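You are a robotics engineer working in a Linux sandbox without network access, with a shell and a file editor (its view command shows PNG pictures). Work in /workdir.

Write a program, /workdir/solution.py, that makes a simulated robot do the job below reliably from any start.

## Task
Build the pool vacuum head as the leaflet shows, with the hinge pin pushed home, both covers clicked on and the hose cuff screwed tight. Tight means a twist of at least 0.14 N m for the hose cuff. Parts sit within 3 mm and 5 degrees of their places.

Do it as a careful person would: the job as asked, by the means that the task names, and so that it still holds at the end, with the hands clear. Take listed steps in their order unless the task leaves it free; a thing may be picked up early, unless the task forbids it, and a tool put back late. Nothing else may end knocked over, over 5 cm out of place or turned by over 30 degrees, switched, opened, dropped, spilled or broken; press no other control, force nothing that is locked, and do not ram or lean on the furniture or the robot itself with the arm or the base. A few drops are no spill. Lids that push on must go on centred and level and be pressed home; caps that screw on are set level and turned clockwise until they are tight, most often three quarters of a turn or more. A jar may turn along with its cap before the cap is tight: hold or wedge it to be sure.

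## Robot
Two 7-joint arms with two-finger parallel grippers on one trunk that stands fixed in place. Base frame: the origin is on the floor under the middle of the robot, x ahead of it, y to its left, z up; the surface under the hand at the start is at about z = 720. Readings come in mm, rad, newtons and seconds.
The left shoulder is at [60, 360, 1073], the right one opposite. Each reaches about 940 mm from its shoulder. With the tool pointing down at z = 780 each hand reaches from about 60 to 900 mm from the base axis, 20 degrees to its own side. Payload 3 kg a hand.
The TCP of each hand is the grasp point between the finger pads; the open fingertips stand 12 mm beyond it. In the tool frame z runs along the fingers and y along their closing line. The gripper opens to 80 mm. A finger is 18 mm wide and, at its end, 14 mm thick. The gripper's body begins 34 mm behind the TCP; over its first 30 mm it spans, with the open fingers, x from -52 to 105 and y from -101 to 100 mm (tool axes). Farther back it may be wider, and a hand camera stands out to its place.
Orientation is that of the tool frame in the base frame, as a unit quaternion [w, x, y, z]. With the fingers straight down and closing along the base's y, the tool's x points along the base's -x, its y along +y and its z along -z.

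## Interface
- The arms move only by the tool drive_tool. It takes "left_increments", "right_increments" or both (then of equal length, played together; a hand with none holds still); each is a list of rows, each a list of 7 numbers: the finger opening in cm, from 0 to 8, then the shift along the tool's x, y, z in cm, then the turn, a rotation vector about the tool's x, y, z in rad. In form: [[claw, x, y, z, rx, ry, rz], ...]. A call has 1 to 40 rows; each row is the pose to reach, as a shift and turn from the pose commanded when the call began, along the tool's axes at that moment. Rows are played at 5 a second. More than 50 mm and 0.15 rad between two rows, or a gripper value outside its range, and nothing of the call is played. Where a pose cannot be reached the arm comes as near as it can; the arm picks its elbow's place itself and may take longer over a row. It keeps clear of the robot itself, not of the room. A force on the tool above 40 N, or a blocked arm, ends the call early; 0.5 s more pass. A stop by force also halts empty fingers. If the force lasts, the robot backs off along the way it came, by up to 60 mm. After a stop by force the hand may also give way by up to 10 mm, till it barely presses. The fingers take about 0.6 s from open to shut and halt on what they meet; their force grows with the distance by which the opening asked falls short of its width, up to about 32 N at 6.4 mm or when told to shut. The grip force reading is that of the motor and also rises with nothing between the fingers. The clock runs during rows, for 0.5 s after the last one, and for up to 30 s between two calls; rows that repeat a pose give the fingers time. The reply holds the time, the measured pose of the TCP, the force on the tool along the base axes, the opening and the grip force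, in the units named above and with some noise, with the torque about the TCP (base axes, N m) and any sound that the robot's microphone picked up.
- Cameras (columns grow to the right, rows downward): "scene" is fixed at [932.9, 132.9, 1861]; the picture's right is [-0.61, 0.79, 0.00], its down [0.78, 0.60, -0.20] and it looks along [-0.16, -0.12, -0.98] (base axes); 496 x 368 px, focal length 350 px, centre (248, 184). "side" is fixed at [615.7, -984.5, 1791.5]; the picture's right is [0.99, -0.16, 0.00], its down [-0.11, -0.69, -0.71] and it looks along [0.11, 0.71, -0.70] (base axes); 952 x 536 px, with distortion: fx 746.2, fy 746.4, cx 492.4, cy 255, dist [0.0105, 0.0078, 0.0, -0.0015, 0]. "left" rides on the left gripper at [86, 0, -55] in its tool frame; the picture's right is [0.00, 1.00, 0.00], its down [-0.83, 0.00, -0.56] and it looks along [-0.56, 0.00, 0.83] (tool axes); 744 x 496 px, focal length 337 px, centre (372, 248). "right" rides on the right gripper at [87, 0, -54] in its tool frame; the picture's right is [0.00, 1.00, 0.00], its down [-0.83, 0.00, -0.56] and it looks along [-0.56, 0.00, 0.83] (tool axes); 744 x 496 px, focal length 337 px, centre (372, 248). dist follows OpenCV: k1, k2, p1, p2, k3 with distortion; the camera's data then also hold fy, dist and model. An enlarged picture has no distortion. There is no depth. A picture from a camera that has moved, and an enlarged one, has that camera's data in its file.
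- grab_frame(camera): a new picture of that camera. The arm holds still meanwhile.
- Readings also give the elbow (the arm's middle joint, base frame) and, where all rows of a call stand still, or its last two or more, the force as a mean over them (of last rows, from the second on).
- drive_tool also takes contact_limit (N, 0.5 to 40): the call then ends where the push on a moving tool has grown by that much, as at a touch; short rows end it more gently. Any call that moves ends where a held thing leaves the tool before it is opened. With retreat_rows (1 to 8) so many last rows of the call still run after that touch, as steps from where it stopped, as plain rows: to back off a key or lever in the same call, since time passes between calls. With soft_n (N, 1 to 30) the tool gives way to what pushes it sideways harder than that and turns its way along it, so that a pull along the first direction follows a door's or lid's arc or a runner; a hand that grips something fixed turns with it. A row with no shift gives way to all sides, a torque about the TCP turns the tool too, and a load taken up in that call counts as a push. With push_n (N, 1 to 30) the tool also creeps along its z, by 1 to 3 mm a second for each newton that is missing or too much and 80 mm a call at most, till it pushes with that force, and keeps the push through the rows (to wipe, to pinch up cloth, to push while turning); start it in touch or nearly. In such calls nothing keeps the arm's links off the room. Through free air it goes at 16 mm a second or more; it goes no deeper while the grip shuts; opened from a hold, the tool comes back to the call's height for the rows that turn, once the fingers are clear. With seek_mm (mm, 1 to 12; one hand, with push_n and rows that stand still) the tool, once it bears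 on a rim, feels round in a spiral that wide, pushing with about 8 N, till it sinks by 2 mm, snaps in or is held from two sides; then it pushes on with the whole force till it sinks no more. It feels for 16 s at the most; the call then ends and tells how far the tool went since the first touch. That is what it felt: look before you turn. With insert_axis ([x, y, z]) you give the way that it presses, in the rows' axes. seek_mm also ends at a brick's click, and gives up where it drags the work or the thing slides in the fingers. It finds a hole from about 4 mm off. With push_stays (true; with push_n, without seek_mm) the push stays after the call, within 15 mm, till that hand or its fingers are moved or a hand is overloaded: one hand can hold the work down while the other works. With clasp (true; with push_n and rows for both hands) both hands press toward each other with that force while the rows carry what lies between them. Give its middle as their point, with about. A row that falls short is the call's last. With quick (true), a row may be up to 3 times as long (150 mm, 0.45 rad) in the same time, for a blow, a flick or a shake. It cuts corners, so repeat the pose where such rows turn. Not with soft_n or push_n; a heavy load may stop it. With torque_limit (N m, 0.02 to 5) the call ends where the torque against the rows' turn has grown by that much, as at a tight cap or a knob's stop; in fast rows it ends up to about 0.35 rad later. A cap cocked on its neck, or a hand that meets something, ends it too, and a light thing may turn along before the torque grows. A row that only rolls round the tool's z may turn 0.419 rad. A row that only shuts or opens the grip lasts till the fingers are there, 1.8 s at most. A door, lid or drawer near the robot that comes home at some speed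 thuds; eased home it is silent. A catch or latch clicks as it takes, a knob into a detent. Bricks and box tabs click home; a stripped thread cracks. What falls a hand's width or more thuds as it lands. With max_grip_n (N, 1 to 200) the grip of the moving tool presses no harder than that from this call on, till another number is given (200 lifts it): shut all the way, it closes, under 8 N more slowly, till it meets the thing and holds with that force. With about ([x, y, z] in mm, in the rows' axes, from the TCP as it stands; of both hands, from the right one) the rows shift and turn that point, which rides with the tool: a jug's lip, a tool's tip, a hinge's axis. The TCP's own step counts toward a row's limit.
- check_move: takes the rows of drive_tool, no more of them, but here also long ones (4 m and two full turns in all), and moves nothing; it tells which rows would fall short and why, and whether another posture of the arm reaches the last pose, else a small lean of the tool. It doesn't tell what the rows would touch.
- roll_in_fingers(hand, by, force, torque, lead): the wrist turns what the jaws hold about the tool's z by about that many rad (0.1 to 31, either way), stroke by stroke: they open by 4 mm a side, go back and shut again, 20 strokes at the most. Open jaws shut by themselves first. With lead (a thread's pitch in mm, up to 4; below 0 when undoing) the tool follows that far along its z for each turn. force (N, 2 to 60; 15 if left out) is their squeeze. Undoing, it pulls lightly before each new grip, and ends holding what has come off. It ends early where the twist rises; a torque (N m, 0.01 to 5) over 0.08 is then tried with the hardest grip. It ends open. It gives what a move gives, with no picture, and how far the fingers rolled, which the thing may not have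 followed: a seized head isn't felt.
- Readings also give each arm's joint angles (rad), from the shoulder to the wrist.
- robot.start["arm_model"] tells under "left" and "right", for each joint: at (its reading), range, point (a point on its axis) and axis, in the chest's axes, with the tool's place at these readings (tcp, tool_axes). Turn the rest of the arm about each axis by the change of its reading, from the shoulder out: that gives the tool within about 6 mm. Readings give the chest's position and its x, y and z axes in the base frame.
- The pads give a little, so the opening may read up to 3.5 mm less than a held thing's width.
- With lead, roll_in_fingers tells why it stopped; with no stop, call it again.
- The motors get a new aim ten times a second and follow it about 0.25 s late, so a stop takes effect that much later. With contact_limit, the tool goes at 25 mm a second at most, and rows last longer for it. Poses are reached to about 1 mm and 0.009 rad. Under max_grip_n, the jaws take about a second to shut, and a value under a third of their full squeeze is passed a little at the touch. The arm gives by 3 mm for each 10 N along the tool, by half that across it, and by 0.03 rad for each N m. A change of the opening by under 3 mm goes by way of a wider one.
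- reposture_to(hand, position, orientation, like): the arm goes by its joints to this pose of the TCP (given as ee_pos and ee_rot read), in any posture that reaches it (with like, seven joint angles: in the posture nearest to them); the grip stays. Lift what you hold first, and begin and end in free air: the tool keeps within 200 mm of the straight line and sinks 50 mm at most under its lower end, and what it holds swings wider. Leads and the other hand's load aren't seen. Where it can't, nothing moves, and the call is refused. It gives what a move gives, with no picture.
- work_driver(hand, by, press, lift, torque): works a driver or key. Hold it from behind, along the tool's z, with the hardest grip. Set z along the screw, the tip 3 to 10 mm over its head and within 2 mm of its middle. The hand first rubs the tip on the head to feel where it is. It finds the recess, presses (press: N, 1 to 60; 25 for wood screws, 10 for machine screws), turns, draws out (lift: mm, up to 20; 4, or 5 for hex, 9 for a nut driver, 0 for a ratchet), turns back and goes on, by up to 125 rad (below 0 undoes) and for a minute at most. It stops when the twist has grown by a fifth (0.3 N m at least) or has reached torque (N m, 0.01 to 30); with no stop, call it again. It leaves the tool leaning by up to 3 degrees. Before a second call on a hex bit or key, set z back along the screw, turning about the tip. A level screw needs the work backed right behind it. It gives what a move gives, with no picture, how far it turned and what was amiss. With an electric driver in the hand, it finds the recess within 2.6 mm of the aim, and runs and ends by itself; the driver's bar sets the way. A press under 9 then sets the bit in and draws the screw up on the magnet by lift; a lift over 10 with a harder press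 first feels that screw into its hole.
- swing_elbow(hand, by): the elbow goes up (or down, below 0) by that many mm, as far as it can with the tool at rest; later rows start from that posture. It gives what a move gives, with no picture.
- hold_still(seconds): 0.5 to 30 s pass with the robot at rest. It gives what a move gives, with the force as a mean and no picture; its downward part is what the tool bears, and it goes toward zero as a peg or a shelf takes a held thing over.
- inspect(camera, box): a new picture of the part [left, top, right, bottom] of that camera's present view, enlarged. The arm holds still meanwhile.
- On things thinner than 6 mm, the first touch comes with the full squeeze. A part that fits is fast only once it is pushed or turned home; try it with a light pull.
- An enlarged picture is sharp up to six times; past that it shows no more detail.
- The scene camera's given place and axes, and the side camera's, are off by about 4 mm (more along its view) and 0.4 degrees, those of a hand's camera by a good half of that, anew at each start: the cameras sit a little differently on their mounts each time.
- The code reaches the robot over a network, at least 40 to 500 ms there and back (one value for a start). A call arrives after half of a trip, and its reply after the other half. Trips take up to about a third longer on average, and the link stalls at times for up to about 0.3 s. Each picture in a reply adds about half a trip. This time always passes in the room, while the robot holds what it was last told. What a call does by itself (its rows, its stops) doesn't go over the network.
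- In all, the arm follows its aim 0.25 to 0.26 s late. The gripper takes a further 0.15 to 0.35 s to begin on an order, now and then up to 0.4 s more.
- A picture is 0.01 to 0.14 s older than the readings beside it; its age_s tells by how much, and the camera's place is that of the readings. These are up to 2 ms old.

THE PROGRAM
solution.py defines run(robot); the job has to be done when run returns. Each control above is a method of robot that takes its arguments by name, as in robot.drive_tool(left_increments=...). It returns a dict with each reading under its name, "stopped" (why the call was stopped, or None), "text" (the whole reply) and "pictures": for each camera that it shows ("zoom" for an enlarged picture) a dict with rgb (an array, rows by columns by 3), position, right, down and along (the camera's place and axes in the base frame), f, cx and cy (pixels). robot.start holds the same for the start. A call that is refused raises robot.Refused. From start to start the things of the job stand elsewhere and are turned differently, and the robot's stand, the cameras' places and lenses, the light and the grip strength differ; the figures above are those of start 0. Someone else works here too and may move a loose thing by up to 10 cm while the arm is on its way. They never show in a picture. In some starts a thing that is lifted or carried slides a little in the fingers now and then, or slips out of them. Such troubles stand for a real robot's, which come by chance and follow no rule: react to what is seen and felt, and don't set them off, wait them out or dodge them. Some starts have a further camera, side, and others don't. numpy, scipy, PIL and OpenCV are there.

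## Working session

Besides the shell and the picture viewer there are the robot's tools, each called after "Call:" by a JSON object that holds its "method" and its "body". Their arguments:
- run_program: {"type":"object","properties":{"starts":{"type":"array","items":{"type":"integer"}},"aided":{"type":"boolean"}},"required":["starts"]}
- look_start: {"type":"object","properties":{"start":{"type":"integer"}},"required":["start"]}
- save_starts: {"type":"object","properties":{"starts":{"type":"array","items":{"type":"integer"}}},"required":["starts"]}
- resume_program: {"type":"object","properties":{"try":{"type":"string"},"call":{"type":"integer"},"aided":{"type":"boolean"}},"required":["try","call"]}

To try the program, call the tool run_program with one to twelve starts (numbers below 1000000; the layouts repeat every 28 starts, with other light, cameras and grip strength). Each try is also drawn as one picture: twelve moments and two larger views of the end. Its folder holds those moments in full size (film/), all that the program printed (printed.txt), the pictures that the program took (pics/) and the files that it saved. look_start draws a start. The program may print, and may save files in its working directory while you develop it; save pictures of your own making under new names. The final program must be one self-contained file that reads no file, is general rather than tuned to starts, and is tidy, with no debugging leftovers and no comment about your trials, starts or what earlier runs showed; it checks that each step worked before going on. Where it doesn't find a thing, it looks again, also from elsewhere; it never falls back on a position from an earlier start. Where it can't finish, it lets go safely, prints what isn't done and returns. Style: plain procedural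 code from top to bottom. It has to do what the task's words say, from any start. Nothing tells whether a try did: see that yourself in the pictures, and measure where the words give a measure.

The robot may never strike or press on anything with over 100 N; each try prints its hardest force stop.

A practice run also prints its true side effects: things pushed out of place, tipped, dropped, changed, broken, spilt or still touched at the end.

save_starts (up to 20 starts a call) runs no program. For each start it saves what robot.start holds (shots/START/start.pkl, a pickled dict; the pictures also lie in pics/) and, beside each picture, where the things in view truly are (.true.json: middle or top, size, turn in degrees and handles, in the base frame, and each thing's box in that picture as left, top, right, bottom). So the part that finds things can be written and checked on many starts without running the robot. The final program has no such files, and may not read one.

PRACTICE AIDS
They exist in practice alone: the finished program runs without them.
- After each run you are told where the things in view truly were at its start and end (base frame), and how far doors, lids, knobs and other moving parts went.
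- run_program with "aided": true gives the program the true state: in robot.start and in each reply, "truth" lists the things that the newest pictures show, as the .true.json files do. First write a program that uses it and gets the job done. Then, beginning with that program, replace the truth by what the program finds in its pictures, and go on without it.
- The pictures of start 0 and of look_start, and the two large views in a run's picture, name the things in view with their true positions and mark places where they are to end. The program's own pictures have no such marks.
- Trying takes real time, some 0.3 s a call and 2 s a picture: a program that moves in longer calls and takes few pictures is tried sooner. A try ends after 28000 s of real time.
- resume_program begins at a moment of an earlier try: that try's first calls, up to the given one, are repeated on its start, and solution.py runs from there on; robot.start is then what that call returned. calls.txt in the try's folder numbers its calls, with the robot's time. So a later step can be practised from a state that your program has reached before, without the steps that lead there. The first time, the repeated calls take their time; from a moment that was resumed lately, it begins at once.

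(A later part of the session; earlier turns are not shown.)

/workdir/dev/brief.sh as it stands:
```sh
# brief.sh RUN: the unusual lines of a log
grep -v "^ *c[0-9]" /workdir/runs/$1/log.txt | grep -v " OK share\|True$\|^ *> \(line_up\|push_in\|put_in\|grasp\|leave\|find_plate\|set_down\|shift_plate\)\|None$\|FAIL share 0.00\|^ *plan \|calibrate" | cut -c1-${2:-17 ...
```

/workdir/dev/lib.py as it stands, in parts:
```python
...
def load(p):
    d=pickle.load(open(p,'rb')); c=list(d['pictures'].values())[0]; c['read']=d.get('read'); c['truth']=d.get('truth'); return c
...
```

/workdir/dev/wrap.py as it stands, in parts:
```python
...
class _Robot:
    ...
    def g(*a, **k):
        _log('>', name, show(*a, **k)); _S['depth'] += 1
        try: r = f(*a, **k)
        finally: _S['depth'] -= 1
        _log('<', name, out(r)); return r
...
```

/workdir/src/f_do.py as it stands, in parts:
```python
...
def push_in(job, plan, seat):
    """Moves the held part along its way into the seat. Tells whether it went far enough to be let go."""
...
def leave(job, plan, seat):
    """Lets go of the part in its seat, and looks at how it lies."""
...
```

```bash
cd /workdir; python - <<'E'
import pickle,numpy as np,glob
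np.set_printoptions(suppress=True,precision=2,linewidth=200)
for run in ('028_start1008','028_start1030'):
    print(run)
    k=0
    for f in sorted(glob.glob(f'/workdir/runs/{run}/p*.pkl')):
        d=pickle.load(open(f,'rb')); r=d['job']['reading']
        if d['hand']=='left':
            k+=1
            if k<32: print(f[-7:-4],r['left_ee_pos'],r['left_joint angles'],r['left_elbow'])
E
cat dev/reach.py | head -50
```

```text
028_start1008
001 [640.0, 260.7, 1009.4] [0.15, 0.183, 0.021, 1.998, -0.005, 0.962, 0.173] [196.7, 337.7, 1368.5]
003 [747.1, 52.7, 870.9] [0.394, 0.881, 0.037, 1.244, -0.033, 1.025, 0.702] [331.7, 242.0, 1211.1]
004 [748.3, 52.6, 799.1] [0.394, 1.004, 0.035, 1.216, -0.033, 0.925, 0.691] [344.5, 237.2, 1173.2]
005 [664.2, 43.3, 815.1] [0.431, 0.744, 0.059, 1.662, -0.068, 0.738, 0.644] [309.1, 239.8, 1252.6]
006 [637.5, 97.3, 919.7] [0.246, 0.443, 0.195, 1.873, -0.113, 0.841, -0.021] [259.9, 293.7, 1325.5]
007 [588.3, 124.5, 877.5] [0.199, 0.337, 0.194, 2.393, -0.099, -0.014, -0.056] [236.1, 308.4, 1345.8]
008 [651.9, 74.1, 883.6] [0.55, 0.557, -0.11, 1.784, 0.082, 0.808, 1.1] [266.0, 247.5, 1295.1]
009 [697.1, 60.7, 857.9] [0.394, 0.991, 0.091, 1.037, -0.101, 1.461, -0.037] [343.8, 232.9, 1177.0]
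010 [663.3, 90.3, 884.2] [0.117, 0.592, 0.339, 1.765, -0.251, 0.827, -1.173] [294.8, 309.2, 1290.7]
030 [668.0, 83.9, 923.0] [0.141, 0.545, 0.328, 1.726, -0.218, 0.906, -1.189] [284.1, 299.7, 1305.1]
031 [642.6, 73.3, 924.7] [0.328, 0.469, 0.141, 1.812, -0.079, 0.864, -0.017] [262.4, 278.7, 1315.1]
032 [643.9, 44.1, 925.2] [0.539, 0.508, -0.049, 1.742, 0.03, 0.894, 1.175] [256.9, 243.7, 1310.0]
035 [670.0, 29.2, 887.9] [0.463, 0.649, 0.04, 1.609, -0.033, 0.885, -1.23] [289.7, 244.1, 1277.1]
036 [665.4, 30.6, 882.9] [0.654, 0.653, -0.185, 1.63, 0.147, 0.873, -0.11] [273.9, 212.5, 1273.1]
037 [666.2, 29.9, 885.1] [0.841, 0.689, -0.412, 1.618, 0.333, 0.904, 1.004] [258.3, 186.6, 1269.0]
038 [638.5, 259.1, 1011.7] [0.613, 0.197, -0.459, 1.998, 0.105, 0.972, 0.099] [192.6, 314.9, 1368.4]
040 [670.7, 82.5, 923.6] [0.538, 0.532, -0.127, 1.712, 0.079, 0.901, -1.365] [262.6, 251.0, 1302.7]
041 [644.7, 72.4, 924.8] [0.756, 0.494, -0.333, 1.803, 0.202, 0.873, -0.194] [236.9, 227.7, 1315.5]
042 [647.6, 44.0, 924.0] [0.948, 0.585, -0.525, 1.719, 0.351, 0.932, 0.979] [231.2, 195.3, 1298.4]
045 [668.1, 31.3, 884.1] [0.901, 0.716, -0.489, 1.609, 0.398, 0.92, -1.473] [250.8, 179.6, 1265.6]
046 [667.2, 32.4, 885.9] [1.068, 0.789, -0.709, 1.602, 0.592, 0.977, -0.356] [235.9, 150.4, 1249.6]
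047 [667.3, 31.8, 884.8] [1.192, 0.892, -0.892, 1.585, 0.775, 1.051, 0.777] [223.4, 124.0, 1231.2]
048 [640.4, 261.5, 1010.9] [1.203, 0.386, -1.121, 1.977, 0.408, 1.03, -0.11] [185.1, 244.6, 1353.8]
050 [671.1, 82.6, 923.0] [0.929, 0.62, -0.592, 1.693, 0.403, 0.958, -1.56] [239.4, 192.6, 1286.3]
051 [644.9, 70.3, 925.2] [1.166, 0.646, -0.815, 1.775, 0.559, 0.963, -0.401] [210.7, 166.0, 1292.1]
052 [645.8, 43.5, 924.4] [1.293, 0.794, -0.981, 1.695, 0.745, 1.07, 0.764] [195.4, 129.4, 1263.1]
055 [668.3, 32.1, 885.0] [2.857, -0.997, -2.103, 1.566, -0.923, 1.134, -0.771] [356.1, 372.6, 1208.4]
056 [668.7, 31.9, 886.1] [2.859, -0.995, -2.103, 1.564, -0.923, 1.136, 0.445] [356.1, 372.6, 1208.4]
057 [668.2, 31.3, 885.3] [2.859, -0.998, -2.101, 1.562, -0.92, 1.136, 1.663] [354.9, 373.2, 1209.3]
058 [638.8, 261.2, 1009.5] [2.079, -0.796, -1.67, 1.946, -0.85, 1.241, 0.716] [244.3, 522.8, 1290.1]
060 [670.4, 81.2, 925.2] [2.62, -1.141, -1.799, 1.628, -1.143, 1.34, -0.742] [354.5, 441.5, 1187.9]
028_start1030
001 [640.0, 260.5, 1010.3] [0.113, 0.182, 0.058, 1.998, -0.012, 0.963, 0.178] [197.3, 338.6, 1370.4]
006 [636.2, 72.3, 918.3] [0.302, 0.468, 0.178, 1.836, -0.112, 0.846, 0.01] [260.7, 281.8, 1317.1]
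007 [586.4, 100.9, 878.4] [0.276, 0.347, 0.154, 2.367, -0.14, -0.005, 0.024] [232.2, 298.9, 1339.9]
008 [652.6, 53.9, 883.1] [0.574, 0.585, -0.112, 1.738, 0.084, 0.826, 1.126] [267.7, 236.6, 1289.2]
009 [695.2, 38.5, 857.0] [0.422, 1.051, 0.094, 0.93, -0.093, 1.513, -0.017] [345.9, 225.0, 1160.5]
010 [660.7, 68.5, 884.4] [0.159, 0.607, 0.333, 1.735, -0.258, 0.84, -1.136] [299.0, 297.8, 1288.6]
057 [600.2, 362.4, 827.4] [-0.103, 0.38, 0.087, 2.311, -0.056, 0.368, -0.099] [254.4, 373.5, 1335.2]
058 [601.7, 361.4, 757.8] [-0.087, 0.565, 0.068, 2.264, -0.08, 0.225, -0.099] [295.7, 374.9, 1295.3]
059 [656.2, -143.0, 784.5] [0.679, 1.098, 0.047, 1.103, -0.117, 0.874, 0.756] [306.7, 157.1, 1143.9]
060 [655.0, -142.7, 762.9] [0.688, 1.143, 0.038, 1.075, -0.122, 0.86, 0.77] [308.0, 154.5, 1128.7]
061 [655.3, -142.9, 754.7] [0.686, 1.168, 0.04, 1.049, -0.119, 0.871, 0.768] [305.8, 152.3, 1119.0]
062 [655.5, -142.8, 805.7] [0.684, 1.059, 0.042, 1.112, -0.117, 0.916, 0.764] [305.6, 157.7, 1157.2]
063 [620.5, 456.0, 827.7] [-0.394, 0.463, 0.216, 2.147, -0.185, 0.55, -1.152] [262.8, 425.4, 1317.6]
064 [623.9, 451.5, 757.3] [-0.351, 0.634, 0.169, 2.093, -0.241, 0.433, -1.112] [300.8, 434.2, 1282.0]
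065 [658.6, -80.9, 782.0] [0.403, 1.03, 0.328, 1.272, -0.367, 0.895, -0.77] [337.3, 215.0, 1167.3]
066 [657.2, -80.1, 763.5] [0.408, 1.061, 0.319, 1.264, -0.372, 0.873, -0.766] [336.3, 213.1, 1159.0]
067 [657.6, -80.3, 755.9] [0.412, 1.082, 0.318, 1.243, -0.37, 0.88, -0.77] [340.6, 210.4, 1154.0]
068 [656.6, -79.6, 806.1] [0.394, 0.981, 0.337, 1.297, -0.353, 0.93, -0.773] [332.0, 217.1, 1183.3]
069 [647.7, 322.6, 826.0] [0.012, 0.497, 0.051, 2.072, -0.033, 0.569, 0.035] [284.1, 351.1, 1312.7]
070 [650.1, 320.3, 757.1] [0.024, 0.663, 0.038, 2.018, -0.049, 0.466, 0.04] [318.8, 349.6, 1270.5]
071 [660.3, 57.7, 782.4] [0.407, 0.78, 0.065, 1.696, -0.077, 0.663, 0.503] [316.6, 239.6, 1240.6]
072 [659.4, 57.2, 762.3] [0.412, 0.822, 0.061, 1.681, -0.079, 0.634, 0.508] [321.4, 237.1, 1227.3]
073 [659.6, 57.4, 755.1] [0.412, 0.838, 0.061, 1.676, -0.079, 0.625, 0.508] [321.9, 239.0, 1223.2]
074 [659.8, 57.0, 805.2] [0.407, 0.733, 0.066, 1.71, -0.073, 0.695, 0.504] [311.0, 245.0, 1252.3]
075 [644.1, 264.9, 830.0] [0.119, 0.497, 0.044, 2.058, -0.045, 0.59, 0.15] [281.2, 329.8, 1311.3]
076 [645.3, 262.2, 757.3] [0.124, 0.665, 0.038, 2.012, -0.058, 0.466, 0.147] [318.8, 325.2, 1272.8]
077 [657.8, 119.9, 783.1] [0.325, 0.714, 0.058, 1.82, -0.061, 0.609, 0.403] [313.6, 268.7, 1255.8]
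078 [659.0, 119.7, 761.8] [0.33, 0.763, 0.052, 1.798, -0.061, 0.583, 0.412] [320.4, 267.0, 1245.5]
079 [659.0, 119.9, 755.3] [0.33, 0.777, 0.052, 1.792, -0.061, 0.574, 0.412] [325.6, 263.7, 1240.5]
080 [659.1, 118.4, 805.6] [0.326, 0.672, 0.058, 1.826, -0.056, 0.648, 0.408] [309.2, 274.7, 1269.1]
084 [858.7, 319.1, 832.8] [0.075, 1.019, -0.037, 1.147, 0.04, 0.799, -0.017] [372.7, 338.6, 1169.2]
exec(open('/workdir/dev/env.py').read())
import collections, re
chest,out=pickle.load(open('/workdir/runs/026_start0/reach.pkl','rb')); job={'chest':chest}
print(collections.Counter(re.sub(r'[0-9.]+ (mm|rad)|row \d+','',o[3])[:110] for o in out).most_common(14))
im=np.full((700,700,3),255,np.uint8)
for hand,pose,n,text in out:
    way=unit(from_shoulder(job,hand,pose[:3,3])*(1,1,0)); z=pose[:3,2]
    lean=np.degrees(np.arccos(-z[2])); d=unit(z*(1,1,0))
    o,s=lean*(d@way), lean*(np.cross(way,d)[2])*SIDE[hand]
    c=(0,160,0) if 'short' not in text else (0,0,255) if 'stretched' in text else (255,0,0)
    cv2.circle(im,(int(350+5*s),int(350-5*o)),3 if c[1] else 5,c,-1)
for r in (15,30,45,60): cv2.circle(im,(350,350),5*r,(150,150,150),1)
Image.fromarray(im).save('/workdir/m0.png')
im=np.full((700,1300,3),255,np.uint8)
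for hand,pose,n,text in out:
    way=unit(from_shoulder(job,hand,pose[:3,3])*(1,1,0)); z=pose[:3,2]
    lean=np.degrees(np.arccos(-z[2])); d=unit(z*(1,1,0))
    o,s=lean*(d@way), lean*(np.cross(way,d)[2])*SIDE[hand]
    roll=wrist_roll(job,hand,pose)[1]*SIDE[hand]
    c=(0,160,0) if 'short' not in text else (0,0,255) if 'stretched' in text else (255,0,0) if ' 7 at' in text else (255,150,0)
    cv2.circle(im,(int(650+4*roll),int(350-5*s)),3 if c[1]==160 else 5,c,-1 if hand=='left' else 1)
for r in range(-150,151,30): cv2.line(im,(650+4*r,0),(650+4*r,700),(150,150,150),1); cv2.putText(im,str(r),(650+4*r,15),0,.5,(0,0,0))
for r in range(-60,61,20): cv2.line(im,(0,350-5*r),(1300,350-5*r),(150,150,150),1); cv2.putText(im,str(r),(0,350-5*r),0,.5,(0,0,0))
Image.fromarray(im).save('/workdir/m0.png')
```

```bash
cd /workdir; cat > dev/drift.py <<'E'
import pickle,numpy as np,glob,sys
np.set_printoptions(suppress=True,precision=2,linewidth=200)
for run in sorted(glob.glob('/workdir/runs/'+sys.argv[1]+'*')):
    J={'left':[],'right':[]}
    for f in sorted(glob.glob(f'{run}/p*.pkl')):
        d=pickle.load(open(f,'rb')); r=d['job']['reading']; J[d['hand']].append(r[d['hand']+'_joint angles'])
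    print(run[-13:],*['%s j1 %.2f..%.2f j3 %.2f..%.2f |'%(h,*[g(np.array(J[h])[:,k]) for k in (0,2) for g in (np.min,np.max)]) for h in J if J[h]])
E
python dev/drift.py 028; python - <<'E'
import pickle,numpy as np,glob
for n in (60,100,102):
    r=pickle.load(open(f'/workdir/runs/028_start1008/p{n:03d}.pkl','rb'))['job']['reading']; print(r['left_ee_pos'],r['left_joint angles'],r['right_ee_pos'],r['right_joint angles'])
for n in (20,60,100):
    r=pickle.load(open(f'/workdir/runs/028_start1030/p{n:03d}.pkl','rb'))['job']['reading']; print(r['left_ee_pos'],r['left_joint angles'],r['right_ee_pos'],r['right_joint angles'])
E
sh dev/brief.sh 028_start1008 150 | head -50; cat dev/mkresume.py
```

```text
028_start1008 left j1 0.12..2.86 j3 -2.10..0.34 | right j1 -2.10..0.66 j3 -0.02..2.48 |
028_start1009 left j1 -0.44..0.70 j3 -0.05..0.58 | right j1 -0.48..0.60 j3 -0.16..1.01 |
028_start1018 left j1 -0.31..0.72 j3 -0.11..0.49 | right j1 -0.26..0.81 j3 -0.33..0.94 |
028_start1024 left j1 -0.27..2.86 j3 -2.07..0.34 | right j1 -2.34..0.74 j3 -0.41..2.53 |
028_start1028 left j1 -0.14..0.70 j3 -0.18..0.38 | right j1 -0.27..0.62 j3 -0.05..0.94 |
028_start1029 left j1 -0.54..0.65 j3 -0.04..0.68 | right j1 -2.12..0.43 j3 0.25..2.48 |
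028_start1030 left j1 -0.39..0.75 j3 -0.16..0.34 | right j1 -0.23..0.69 j3 -0.17..0.70 |
028_start1031 left j1 -0.22..0.78 j3 -0.26..0.38 | right j1 -0.76..0.51 j3 0.05..1.15 |
028_start1032 left j1 -0.49..0.64 j3 -0.17..0.45 | right j1 -0.67..0.56 j3 -0.01..1.16 |
028_start1033 left j1 -0.09..0.94 j3 -0.37..0.37 | right j1 -0.49..0.58 j3 -0.06..1.08 |
028_start1034 left j1 -0.49..0.70 j3 -0.09..0.74 | right j1 0.10..0.96 j3 -0.39..0.39 |
028_start1035 left j1 -0.34..0.75 j3 -0.34..0.36 | right j1 -0.21..0.67 j3 -0.11..0.84 |
[670.4, 81.2, 925.2] [2.62, -1.141, -1.799, 1.628, -1.143, 1.34, -0.742] [449.4, -419.0, 1001.9] [-0.304, -0.382, 0.155, 2.66, 0.077, 0.857, -0.208]
[448.1, 421.0, 997.8] [1.134, -1.063, -1.196, 2.578, -0.991, 1.326, 0.599] [600.6, -108.5, 765.7] [0.396, 0.651, 0.037, 2.007, -0.044, 0.485, 0.443]
[644.4, 448.0, 828.4] [1.874, -1.173, -1.883, 1.962, -1.295, 1.148, 0.089] [449.2, -418.2, 999.3] [0.031, -0.377, -0.182, 2.662, -0.093, 0.85, -0.077]
[449.7, 419.4, 999.2] [-0.201, -0.37, 0.049, 2.66, 0.03, 0.85, -0.176] [718.3, 26.4, 773.8] [0.581, 1.136, -0.052, 1.031, -0.052, 1.025, 0.48]
[655.0, -142.7, 762.9] [0.688, 1.143, 0.038, 1.075, -0.122, 0.86, 0.77] [450.4, -420.5, 1001.2] [0.152, -0.384, -0.311, 2.649, -0.15, 0.867, -0.031]
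[449.2, 419.9, 1002.2] [0.162, -0.393, -0.319, 2.655, -0.159, 0.869, -0.03] [606.2, -12.7, 801.0] [0.257, 0.716, 0.326, 1.812, -0.344, 0.665, -0.515]
> survey 
< survey lacking [] plate[746  52 754] weight[674 376 728] weight[619 330 728] cuff[ 698 -285  748] handle[ 704 -160  733] cover[815 289 730] wheel[ 8
> install ('handle', (0, 0, 46.2), 0, 'real 204 s')
> install ('pin', (0, -19, 46.2), 0, 'real 237 s')
    p[29] pin plate FAIL share 0.32/0.31/0.35* col 0.78 moved [-0.   2.8 -0.3  0.   0.   0.1] place [  0.3 -34.   46.2] 
    > inspect 
> install ('pin', (0, -19, 46.2), 3, 'real 291 s')
  < put_in False
  > give_up 
      > find_tumbled pin [667.7  29.7 762.9]
      < find_tumbled True [35, 36, 37] 0.85*/0.37/0.42/0.34/0.33/0.86/0.32/0.30/0.85 [669.9  23.6 762.2   7.6   0.5   6.3]  18s
    > survey 
      > inspect 
    < survey lacking [] plate[665  59 753] weight[675 376 728] weight[620 330 728] cuff[ 699 -285  748] cover[816 289 731] wheel[ 872 -388  747] cover
> install ('pin', (0, -19, 46.2), 6, 'real 352 s')
  < put_in False
  > give_up 
      > find_tumbled pin [668.   31.7 763. ]
      < find_tumbled True [45, 46, 47] 0.83*/0.35/0.32/0.37/0.43/0.83/0.41/0.30/0.82 [670.6  24.  762.4   7.2   1.    7.2]  20s
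    > survey 
      > inspect 
    < survey lacking [] plate[665  59 753] weight[675 376 728] weight[620 330 728] cuff[ 699 -285  748] cover[816 289 731] wheel[ 872 -389  747] cover
> install ('pin', (0, -19, 46.2), 9, 'real 412 s')
  < put_in False
  > give_up 
      > find_tumbled pin [669.   31.2 763.9]
      < find_tumbled True [55, 56, 57] 0.84*/0.38/0.36/0.36/0.37/0.83/0.57/0.34/0.26 [671.2  24.3 762.6   6.1   1.2   7.9]  20s
    > survey 
      > inspect 
    < survey lacking [] plate[666  58 753] weight[675 376 728] weight[620 330 728] cuff[ 699 -285  748] cover[816 290 731] wheel[ 872 -389  747] cover
> install ('pin', (0, -19, 46.2), 12, 'real 470 s')
> install ('pin', (0, -19, 46.2), 15, 'real 497 s')
  < shift_plate False
> install ('pin', (0, -19, 46.2), 18, 'real 525 s')
> install ('wheel', (55, 100, 22.6), 0, 'real 553 s')
> install ('wheel', (55, -100, 22.6), 0, 'real 582 s')
> install ('wheel', (-55, 100, 22.6), 0, 'real 610 s')
> install ('wheel', (-55, -100, 22.6), 0, 'real 640 s')
> install ('weight', (0, -131, 22), 0, 'real 668 s')
  < put_in False
  > give_up 
      > find_tumbled weight [642.9 460.7 727.9]
      < find_tumbled True [104, 105, 106] 0.72/0.63/0.73*/0.51/0.70/0.52/0.69/0.53/0.41 [ 642.4  460.9  728.1 -174.5   43.2    0.3]  14s
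    > survey 
      > inspect 
    < survey lacking [] plate[654  -6 754] weight[675 376 728] weight[620 330 728] cuff[ 699 -285  748] cover[816 289 731] cover[885 405 731] weight[6
> install ('weight', (0, -131, 22), 3, 'real 725 s')
  < put_in False
  > give_up 
      > find_tumbled weight [644.1 458.4 728.2]
# mkresume.py RUN N FILE: solution.py that goes on from picture N of RUN with build() as defined in FILE
import sys,glob,base64,pickle
run,n,f=sys.argv[1],int(sys.argv[2]),sys.argv[3]
d=pickle.load(open(f'/workdir/runs/{run}/p{n:03d}.pkl','rb'))
src=''.join(open(x).read() for x in sorted(glob.glob('/workdir/src/[a-y]_*.py')))
src+='\n\nimport pickle as _p, base64 as _b\ndef begin(robot):\n    job=_p.loads(_b.b64decode(%r)); job["robot"]=robot; job["reading"]={**job["reading"], **robot.start}; return job\n'%base64.b64encode(pickle.dumps(d['job']))
src+=open(f).read()+open('/workdir/dev/wrap.py').read()
open('/workdir/solution.py','w').write(src); print('call',d['call'])
```

```bash
cd /workdir; L=runs/028_start1008/log.txt; n=$(grep -n "install ('pin'" $L | head -1 | cut -d: -f1); sed -n "$((n+12)),$((n+92))p" $L | grep -v "plate table OK share 0.[6-9].\* " | sed 's/Tz [-0-9.]*//; s/ col / c/' | cut -c1-175
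```

```text
    c64 t139 r 5 [588.5, -215.1, 754.6] gap 19.6 F [-0.2, -0.4, 0.2]    
    c65 t142 r 11 [674.1, -27.4, 794.4] gap 19.6 F [-0.4, 0.2, -0.7]    
    > line_up 
      p[24] pin right OK share 0.67*/0.67/0.69 c0.81 moved [-0.4 -0.1 -0.  -0.   0.   0.1]  
      c67 t144 r 3 [674.1, -28.2, 774.2] gap 19.6 F [0.0, -0.1, 0.3]  {'contact_limit': 4}  
      p[25] pin right OK share 0.59*/0.59/0.64 c0.77 moved [-0.3 -0.2 -0.1 -0.1 -0.  -0.1]  
      c69 t146 r 3 [674.3, -28.3, 775.1] gap 19.6 F [-0.4, 0.1, -0.1]  {'contact_limit': 4}  
    < line_up True
    > push_in 
      c70 t148 r 7 [672.2, -17.3, 774.8] gap 19.6 F [0.1, 0.1, -1.4]  {'contact_limit': 5}  
      p[26] pin right OK share 0.69*/0.69/0.72 c0.82 moved [-0.3 -0.  -0.  -0.   0.  -0.1]  
      c72 t151 r 6 [671.2, -9.4, 775.0] gap 19.6 F [-0.6, 0.4, -3.4]  {'contact_limit': 5}  
      p[27] pin right OK share 0.73*/0.75/0.75 c0.85 moved [-0.3 -0.1  0.  -0.  -0.  -0.1]  
      c74 t155 r 12 [668.6, 14.0, 775.0] gap 19.6 F [-0.5, -0.2, -2.7]  {'contact_limit': 5}  
      p[28] plate table OK share 0.24/0.79* c0.91 moved [ 0.2 15.3  0.1  0.  -0.  -0.5]  
      p[28] pin right OK share 0.72*/0.74/0.77 c0.87 moved [-0.3 -0.1  0.  -0.  -0.  -0.1]  
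    < push_in True
  < put_in True
  > leave 
    c76 t158 r 4 [668.6, 13.6, 775.9] gap 27.3 F [0.3, 0.2, -0.7]    
    c77 t160 r 6 [668.5, 15.0, 821.2] gap 27.3 F [-0.2, -0.2, 0.2]    
    c78 t161 r 3 [668.6, 15.1, 825.6] gap 70.7 F [-0.4, 0.8, 0.9]    
    p[29] pin plate FAIL share 0.32/0.31/0.35* c0.78 moved [-0.   2.8 -0.3  0.   0.   0.1] place [  0.3 -34.   46.2] 
    > inspect 
      c80 t166 r 17 [449.6, -421.5, 998.5] gap 70.7 F [-0.6, -0.8, -0.8]    
      c81 t170 l 17 [668.0, 83.9, 923.0] gap 54.3 F [0.0, 0.7, 0.2]    
      c83 t173 l 13 [642.6, 73.3, 924.7] gap 54.3 F [0.1, -0.1, -0.2]    
      c85 t177 l 13 [643.9, 44.1, 925.2] gap 54.3 F [-0.5, -0.7, -0.6]    
      p[30, 31, 32] handle plate OK share 0.83* c1.00 moved [-0.5 -0.4  0.4 -0.3  0.6  0.2] place [-0.3  0.2 47.2] 
      p[30, 31, 32] pin plate OK share 0.37/0.74* c0.81 moved [-0.1 -2.2 -4.   3.2 -0.  -1.2] place [  0.2 -36.2  42.3] 
    < inspect None
  < leave None
< install None
> install ('pin', (0, -19, 46.2), 3, 'real 291 s')
  > grasp 
    plan pin [667.7  29.  762.2] right cost 2.7 grip [  0. -12.  -5.   0.   0. -90.]
    c87 t184 l 15 [450.1, 420.2, 1001.7] gap 54.3 F [-0.3, 0.4, -0.5]    
    c88 t188 r 17 [669.0, 11.7, 863.7] gap 34.4 F [-0.6, -0.1, -0.5]    
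    p[33] pin plate OK share 0.57*/0.58 c0.68 moved [ 0.   0.4 -0.  -0.   0.   0. ] place [  0.3 -35.7  42.3] 
    c90 t190 r 4 [667.0, 13.3, 795.4] gap 34.4 F [0.1, 0.5, -0.7]    
    p[34] pin plate OK share 0.73*/0.74 c0.85 moved [ 0. -0.  0. -0. -0.  0.] place [  0.3 -35.8  42.3] 
    c92 t192 r 3 [668.3, 12.4, 795.7] gap 34.4 F [-1.1, -0.3, 0.0]    
    c93 t194 r 3 [668.0, 13.1, 767.9] gap 34.4 F [0.7, -0.4, 0.0]  {'contact_limit': 5}  
    c94 t196 r 4 [668.0, 13.1, 767.8] gap 19.6 F [-0.7, -0.5, -0.6]    
  < grasp True
  > put_in 
    c95 t197 r 5 [669.5, 13.1, 782.1] gap 19.6 F [-0.1, 1.0, -5.0]    
    c96 t199 r 3 [668.9, 12.7, 767.8] gap 19.6 F [0.1, -0.1, -3.3]  {'contact_limit': 8}  
  < put_in False
  > give_up 
    > set_down 
      c97 t201 r 5 [669.4, 12.6, 783.6] gap 19.6 F [0.3, -0.1, -4.3]    
      c98 t202 r 3 [669.5, 12.6, 768.0] gap 19.6 F [-0.7, -0.4, -2.9]  {'contact_limit': 8} STOP  the force on the tool changed by as muc 
      c99 t204 r 4 [669.5, 12.6, 767.9] gap 34.8 F [-0.2, -0.3, 0.4]    
      c100 t206 r 6 [669.4, 13.2, 813.4] gap 34.8 F [-0.1, -0.1, 0.8]    
      > find_tumbled pin [667.7  29.7 762.9]
        c101 t210 r 17 [448.4, -419.7, 1000.0] gap 34.8 F [0.4, 0.0, 0.0]    
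        c102 t214 l 17 [670.0, 29.2, 887.9] gap 54.3 F [-0.3, 0.3, 0.2]    
        c104 t217 l 12 [665.4, 30.6, 882.9] gap 54.3 F [-0.3, 0.2, 0.1]    
        c106 t220 l 13 [666.2, 29.9, 885.1] gap 54.3 F [0.1, 0.2, 0.4]    
      < find_tumbled True [35, 36, 37] 0.85*/0.37/0.42/0.34/0.33/0.86/0.32/0.30/0.85 [669.9  23.6 762.2   7.6   0.5   6.3]  18s
    < set_down None
    > survey 
      c108 t229 l 10 [638.5, 259.1, 1011.7] gap 54.3 F [0.2, -1.2, -0.2]    
      c110 t232 r 10 [641.5, -259.1, 1008.9] gap 34.8 F [-0.1, 0.3, -0.1]    
      p[38] weight table OK share 0.90* c1.00 moved [ 1.1 -0.  -0.   0.  -0.  -0. ]  
      p[38] weight table OK share 0.92* c1.00 moved [ 1.  -0.4 -0.  -0.   0.   0.1]  
      p[38] cuff table FAIL share 0.00* c0.00 moved [0. 0. 0. 0. 0. 0.]  
      p[39] cuff table OK share 0.82* c1.00 moved [ 1.  -0.1  0.   0.  -0.   0. ]  
      p[38] cover table OK share 0.82* c0.98 moved [ 1.2  0.   0.  -0.  -0.   0. ]  
      p[38] wheel table FAIL share 0.00* c0.00 moved [0. 0. 0. 0. 0. 0.]  
      p[39] wheel table OK share 0.78* c1.00 moved [ 1.1 -0.   0.   0.  -0.   0.1]  
```

```bash
cd /workdir; python - <<'E'
import re,glob
for run in sorted(glob.glob('runs/028*')+glob.glob('runs/027*')):
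    L=open(run+'/log.txt').read()
    for blk in re.findall(r"> install \('pin'.*?< install",L,re.S):
        out=[]
        for p in re.findall(r"> push_in.*?< push_in \w+",blk,re.S):
            out.append(' '.join(re.findall(r"F \[[-0-9.]+, [-0-9.]+, ([-0-9.]+)\]",p))+' plate '+' '.join('%.0f'%float(x) for x in re.findall(r"plate table OK.*?moved \[ *[-0-9.]+ +([-0-9.]+)",p))+' '+p[-5:].strip())
        lv=re.findall(r"> leave.*?pin plate (\w+).*?place (\[.*?\])",blk,re.S)
        if out: print(run[5:],out,lv)
E
```

```text
027_start11 ['-0.1 -0.9 plate 0 1 True'] [('OK', '[  0.3 -19.1  45.9]')]
027_start12 ['3.0 0.0 plate 1 1 True'] [('OK', '[  0.1 -18.9  45.5]')]
027_start13 ['-0.9 0.1 plate 2 1 True'] [('OK', '[  0.1 -20.1  46.5]')]
027_start14 ['0.3 -0.1 plate -0 1 True'] [('OK', '[ -0.5 -19.4  46.3]')]
027_start15 ['-0.2 -3.3 plate 1 3 True'] [('OK', '[ -0.  -20.9  46.3]')]
027_start17 ['-0.8 plate 6 False', '-0.2 0.1 plate -0 0 True'] [('OK', '[  0.1 -18.7  45.4]')]
027_start18 ['0.5 -0.7 plate -0 1 True'] [('OK', '[  0.2 -19.2  46. ]')]
027_start19 ['-0.9 plate 9 False', '-2.0 0.1 plate 0 1 True'] [('OK', '[  0.4 -19.7  46.4]')]
027_start20 ['0.7 plate 14 False', '-0.8 plate 14 False', '-0.8 plate 14 False', '0.9 plate 15 False', '0.0 plate 14 False', '0.2 plate 14 False'] []
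027_start20 ['-0.8 0.3 plate 0 1 True'] [('OK', '[  0.  -21.3  47.3]')]
027_start4 ['0.0 -0.5 plate 0 0 True'] [('OK', '[  0.2 -19.2  45.8]')]
027_start8 ['-1.2 -0.3 plate 1 1 True'] [('OK', '[  0.1 -20.6  46.3]')]
027_start9 ['-0.3 2.1 plate 0 1 True'] [('OK', '[  0.3 -19.7  45.7]')]
028_start1008 ['-1.4 -3.4 -2.7 plate 0 2 15 True'] [('FAIL', '[  0.3 -34.   46.2]')]
028_start1008 ['0.7 -0.7 2.9 plate 0 -0 7 True'] [('OK', '[ -0.  -23.5  43.3]')]
028_start1008 ['0.3 0.8 0.2 plate -0 0 0 True'] [('OK', '[ -0.1 -19.8  43.9]')]
028_start1009 ['0.3 0.0 -0.1 plate -0 0 0 True'] [('OK', '[  0.2 -19.6  45.6]')]
028_start1009 ['-0.1 0.6 -0.1 plate 0 -0 0 True'] [('OK', '[  0.3 -19.2  45.4]')]
028_start1018 ['0.6 2.4 1.1 plate 0 1 0 True'] [('OK', '[ -0.1 -19.2  46.1]')]
028_start1024 ['-0.5 0.0 -0.3 plate -0 -0 0 True'] [('OK', '[ -0.  -19.4  46.2]')]
028_start1028 ['0.9 0.1 -0.5 plate -0 0 1 True'] [('OK', '[  0.1 -18.9  45.8]')]
028_start1029 ['-0.3 -0.9 -0.6 plate 0 -0 1 True'] [('OK', '[  0.2 -19.1  45.8]')]
028_start1030 ['1.4 -1.0 0.5 plate 0 0 0 True'] [('OK', '[ -0.2 -19.6  46.5]')]
028_start1031 ['-0.8 -1.8 plate 0 5 False', '-1.0 -0.8 -2.2 plate -0 0 2 True'] [('OK', '[  0.1 -20.6  46.2]')]
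028_start1032 ['0.7 -0.7 0.4 plate -0 -0 0 True'] [('OK', '[  0.2 -19.6  46.4]')]
028_start1033 ['-1.0 -0.4 -0.4 plate 1 3 9 True'] [('OK', '[ -0.2 -28.9  46. ]')]
028_start1033 ['-1.1 0.0 0.1 plate 0 -0 3 True'] [('OK', '[ -0.2 -21.3  46.4]')]
028_start1033 ['-1.0 0.7 0.9 plate 0 -0 1 True'] [('OK', '[ -0.2 -20.   47.3]')]
028_start1034 ['-0.6 0.0 0.8 plate 0 -0 0 True'] [('OK', '[  0.1 -28.8  45.7]')]
028_start1034 ['1.2 0.9 0.8 plate 0 0 3 True'] [('OK', '[ -0.1 -20.   45.9]')]
028_start1035 ['-0.6 1.3 0.2 plate 1 1 0 True'] [('OK', '[  0.1 -18.8  45.5]')]
```

```bash
cd /workdir; for r in 1009 1033 1034 1032; do echo == $r; sh dev/brief.sh 028_start$r 150 | grep -v "^> install.*, 0, \|^> survey\|> inspect\|screw_tight"; done
```

```text
== 1009
< survey lacking [] plate[749  60 754] cuff[ 738 -288  748] weight[708 500 728] weight[618 399 728] weight[679 260 728] cover[834 292 731] weight[676 
    > find_tumbled handle [ 666.3 -204.1  733. ]
    < find_tumbled True [18, 19, 20] 0.76*/0.58/0.76/0.68/0.55/0.37/0.36/0.44/0.33 [ 608.3 -212.   733.3    0.3   -0.4    7.3]  23s
  < grasp False
  > survey 
    p[21] plate table FAIL share 0.17* col 0.63 moved [-6.4 -3.8 -0.   0.1  0.  -1.1]  
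    p[22] plate table FAIL share 0.17* col 0.67 moved [-8.2 -0.  -0.  -0.   0.   0.2]  
  < survey lacking [] cuff[ 739 -290  747] weight[709 497 727] weight[619 397 727] weight[680 259 727] cover[836 290 730] weight[677 320 727] wheel[ 8
  > make_way 
> install ('pin', (0, -19, 46.2), 3, 'real 364 s')
    < push_in False
  > make_way 
    < shift_plate False
      > find_tumbled cover [688.8 265.3 729.7]
      < find_tumbled True [105, 106, 107] 0.71*/0.71/0.11/0.75/0.11/0.75/0.75/0.21/0.13 [688.1 265.2 720.    0.1   0.2 -25.7]  19s
> install ('cover', (0, 100, 32.1), 3, 'real 746 s')
    < push_in False
  < shift_plate False
== 1033
< survey lacking [] plate[727  51 754] weight[652 307 728] weight[649 367 728] cuff[ 702 -329  748] cover[825 405 730] weight[646 247 728] wheel[ 818 
    < push_in False
  < grasp False
  > survey 
    > find_tumbled pin [ 594.7 -348.3  730.3]
    < find_tumbled True [28, 29, 30] 0.78/0.78*/0.28/0.33 [ 592.2 -353.4  729.9   -7.4  -30.7  -29.4]  12s
  < survey lacking [] plate[661  23 754] weight[650 308 728] weight[647 369 728] cuff[ 698 -331  748] cover[824 407 730] weight[644 248 728] wheel[ 81
> install ('pin', (0, -19, 46.2), 3, 'real 282 s')
> install ('pin', (0, -19, 46.2), 6, 'real 331 s')
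> install ('pin', (0, -19, 46.2), 9, 'real 359 s')
  < shift_plate False
> install ('pin', (0, -19, 46.2), 12, 'real 396 s')
    < push_in False
== 1034
< survey lacking [] plate[791  62 754] weight[624 168 728] weight[648 393 728] cuff[ 709 -286  748] wheel[ 823 -174  747] weight[643 340 728] pin[ 602
> install ('pin', (0, -19, 46.2), 3, 'real 289 s')
> install ('pin', (0, -19, 46.2), 6, 'real 322 s')
  > make_way 
    < shift_plate False
      > find_tumbled weight [630.6 220.2 727.8]
      < find_tumbled True [41, 42, 43] 0.78*/0.44/0.68/0.73/0.79/0.68/0.55/0.53 [632.1 221.6 727.7   1.1  -2.1 -80.7]  12s
> install ('wheel', (55, 100, 22.6), 3, 'real 411 s')
  > make_way 
> install ('wheel', (55, 100, 22.6), 6, 'real 462 s')
== 1032
< survey lacking [] plate[799  47 754] cuff[ 710 -298  748] weight[654 322 728] handle[ 715 -174  734] weight[632 383 728] weight[635 261 728] cover[8
> install ('pin', (0, -19, 46.2), 3, 'real 301 s')
    p[91] cover table FAIL share 0.16/0.14* col 0.38 moved [17.4  4.8  0.1 -0.   0.1  0.7]  
  < grasp False
  > survey 
    p[92] cover table FAIL share 0.14* col 0.47 moved [ 2.8  3.6  0.   0.   0.  -0.5]  
    > find_tumbled cover [793.  443.4 731. ]
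    < find_tumbled True [94, 95, 96] 0.81*/0.81/0.28/0.89/0.89/0.13/0.13 [792.3 443.4 720.3  -0.2  -0.2  -0.9]  22s
  < survey lacking [] plate[659  -8 754] cuff[ 711 -298  748] cover[792 443 731]
> install ('cover', (0, 100, 32.1), 3, 'real 656 s')
```

```bash
cd /workdir; show(){ L=runs/028_start$1/log.txt; n=$(grep -n "$2" $L | head -1 | cut -d: -f1); sed -n "$((n+$3)),$((n+$4))p" $L | grep -v "plate table OK share 0.[6-9].\* " | sed 's/Tz [-0-9.]*//; s/ col / c/; s/{.contact_limit.: \([0-9]*\)}/L\1/' | cut -c1-165; echo; }; show 1009 "install ('pin'" 28 62; show 1033 "install ('pin', (0, -19, 46.2), 6" 0 55; show 1034 "install ('pin'" 20 36
```

```text
      p[37] pin right OK share 0.80*/0.81/0.88 c0.91 moved [-0.6 -0.3 -0.3  0.1  0.  -0. ]  
      c105 t254 r 11 [664.4, -23.3, 774.8] gap 19.5 F [0.0, 0.4, -0.1]  L5  
      p[38] pin right OK share 0.81* c0.97 moved [-0.5 -0.4 -0.4  0.1 -0.  -0.1]  
    < push_in True
  < put_in True
  > leave 
    c107 t257 r 4 [664.5, -23.3, 774.9] gap 27.2 F [0.4, 0.0, 0.0]    
    c108 t259 r 6 [665.6, -22.6, 819.5] gap 27.2 F [0.1, -0.6, 0.4]    
    c109 t260 r 3 [665.4, -23.8, 824.3] gap 69.9 F [0.7, 0.0, -0.3]    
    p[39] pin plate OK share 0.72*/0.74 c0.88 moved [ 0.1 -1.  -0.   0.  -0.   0. ] place [  0.2 -19.6  45.6] 
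  < leave None
< install None
> install ('pin', (0, -19, 46.2), 3, 'real 364 s')
  > shift_plate 
    > grasp 
      plan plate [661.    7.4 753.3] right cost 1.3 grip [  0.  -10.6 -49.2   0.    0.    0. ]
      c111 t266 r 15 [661.8, -3.5, 871.4] gap 79.0 F [-0.1, -0.1, -0.4]    
      c113 t268 r 4 [663.7, -3.4, 800.0] gap 79.0 F [-0.3, -0.7, -0.4]    
      c115 t271 r 3 [662.5, -3.2, 800.1] gap 79.0 F [0.2, 0.4, -0.8]    
      c116 t273 r 3 [660.2, -3.5, 767.9] gap 79.0 F [-0.5, -0.4, 0.1]  L5  
      c117 t280 r 4 [660.2, -3.5, 768.0] gap 64.2 F [-0.1, -0.5, 3.1]    
    < grasp True
    c118 t282 r 7 [661.1, -18.1, 768.2] gap 64.2 F [-0.9, -0.3, -2.4]  L12  
    c119 t284 r 4 [661.1, -18.2, 768.2] gap 79.2 F [-0.4, 0.3, -1.0]    
    c120 t286 r 6 [661.0, -18.2, 813.7] gap 79.2 F [-1.0, -0.4, 0.0]    
  < shift_plate True
< install None
> install ('wheel', (55, 100, 22.6), 0, 'real 391 s')
  > grasp 
    plan wheel [ 839.9 -391.9  746.3] right cost 7.9 grip [  0.   0. -19.   0.   0.   0.]

> install ('pin', (0, -19, 46.2), 6, 'real 331 s')
  > grasp 
    plan pin [660.  10. 766.] right cost 2.6 grip [  0. -12.  -5.   0.   0. -90.]
    c108 t232 r 4 [660.0, -7.9, 867.9] gap 34.8 F [0.5, 0.2, 0.9]    
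    p[42] pin plate OK share 0.67*/0.69 c0.84 moved [ 0.   0.3  0.   0.  -0.   0. ] place [ -0.2 -28.6  46. ] 
    c110 t235 r 4 [660.0, -6.0, 797.2] gap 34.8 F [0.1, -0.6, 0.2]    
    p[43] pin plate OK share 0.77*/0.76 c0.84 moved [-0.  -0.5 -0.   0.   0.  -0. ] place [ -0.2 -29.2  45.9] 
    c112 t237 r 3 [660.3, -7.8, 798.6] gap 34.8 F [-0.4, -0.7, -0.8]    
    c113 t240 r 3 [660.0, -6.4, 771.5] gap 34.8 F [0.7, -0.6, -0.9]  L5  
    c114 t241 r 4 [660.0, -6.4, 771.5] gap 19.0 F [0.1, 0.0, -0.4]    
  < grasp True
  > put_in 
    > push_in 
      c115 t243 r 3 [660.0, -6.4, 771.5] gap 19.0 F [-0.1, 0.2, -1.1]  L5  
      p[44] pin right OK share 0.60/0.59/0.78* c0.87 moved [ 0.2  1.2 -0.3  2.9 -0.   0.4]  
      c117 t245 r 3 [660.0, -6.4, 771.5] gap 19.0 F [-0.7, -0.9, 0.0]  L5  
      p[45] pin right OK share 0.60/0.59/0.81* c0.87 moved [ 0.3  1.2 -0.3  3.1 -0.   0.4]  
      c119 t248 r 7 [660.1, 3.8, 771.7] gap 19.0 F [1.1, 0.5, 0.1]  L5  
      p[46] pin right OK share 0.61/0.61/0.76* c0.85 moved [ 0.3  0.7 -0.1  2.7  0.   0.2]  
    < push_in True
  < put_in True
  > leave 
    c121 t251 r 4 [659.9, 3.1, 771.3] gap 27.3 F [0.4, 0.2, 0.3]    
    c122 t253 r 6 [659.9, 3.2, 815.7] gap 27.3 F [-0.3, -0.1, -0.8]    
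    c123 t254 r 3 [659.9, 3.2, 820.7] gap 69.6 F [0.1, 0.2, -0.3]    
    p[47] pin plate OK share 0.73*/0.73 c0.85 moved [ 0.   0.7 -0.  -0.  -0.   0. ] place [ -0.2 -21.3  46.4] 
  < leave None
< install None
> install ('pin', (0, -19, 46.2), 9, 'real 359 s')
  > shift_plate 
  < shift_plate False
  > grasp 
    plan pin [660.7  20.5 766.6] right cost 4.4 grip [  0. -12.  -9.   0.   0. -90.]
    c125 t262 r 4 [660.3, 2.9, 867.8] gap 35.0 F [0.3, -0.9, -1.0]    
    p[48] pin plate OK share 0.71*/0.72 c0.83 moved [ 0.   0.2 -0.   0.  -0.   0. ] place [ -0.1 -21.   46.4] 
    c127 t264 r 4 [660.7, 3.2, 798.6] gap 35.0 F [-0.3, -0.6, 1.0]    
    p[49] pin plate OK share 0.86* c0.87 moved [-0.  -0.2  0.   0.   0.   0. ] place [ -0.1 -21.2  46.4] 
    c129 t266 r 3 [660.7, 3.2, 798.7] gap 35.0 F [0.2, 0.3, 0.7]    
    c130 t268 r 3 [659.3, 3.2, 774.9] gap 35.0 F [0.3, -0.5, 0.9]  L5  
    c131 t270 r 4 [659.2, 3.2, 774.9] gap 19.1 F [0.2, 0.5, -0.5]    
  < grasp True
  > put_in 
    > push_in 
      c132 t272 r 3 [659.2, 3.2, 774.9] gap 19.1 F [0.2, -0.9, -1.0]  L5  
      p[50] pin right OK share 0.69*/0.67/0.73 c0.85 moved [ 0.3  0.3  0.3 -0.2  0.   0.1]  
      c134 t274 r 3 [659.3, 3.2, 774.9] gap 19.1 F [-0.2, -0.2, 0.7]  L5  

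      p[25] pin right OK share 0.76*/0.76/0.74 c0.83 moved [-0.1 -0.2 -0.1  0.  -0.  -0. ]  
      c71 t186 r 3 [754.7, -18.3, 774.4] gap 19.5 F [0.0, -0.8, 0.4]  L4  
    < line_up True
    > push_in 
      c72 t189 r 7 [756.0, -5.9, 773.7] gap 19.5 F [0.4, 0.2, -0.6]  L5  
      p[26] pin right OK share 0.70*/0.71/0.70 c0.82 moved [-0.1 -0.1 -0.1  0.  -0.  -0.1]  
      c74 t192 r 6 [756.9, 1.5, 773.9] gap 19.5 F [0.0, -0.4, 0.0]  L5  
      p[27] pin right OK share 0.68*/0.68/0.69 c0.84 moved [-0.1 -0.1 -0.   0.   0.   0. ]  
      c76 t196 r 11 [759.0, 13.8, 773.4] gap 19.5 F [0.2, -0.2, 0.8]  L5 STOP  the force on the tool changed by as muc 
      p[28] pin right OK share 0.69*/0.69/0.71 c0.86 moved [-0.1 -0.1 -0.1 -0.   0.   0. ]  
    < push_in True
  < put_in True
  > leave 
    c78 t200 r 4 [759.0, 13.6, 773.4] gap 27.2 F [0.4, 0.1, 0.5]    
```

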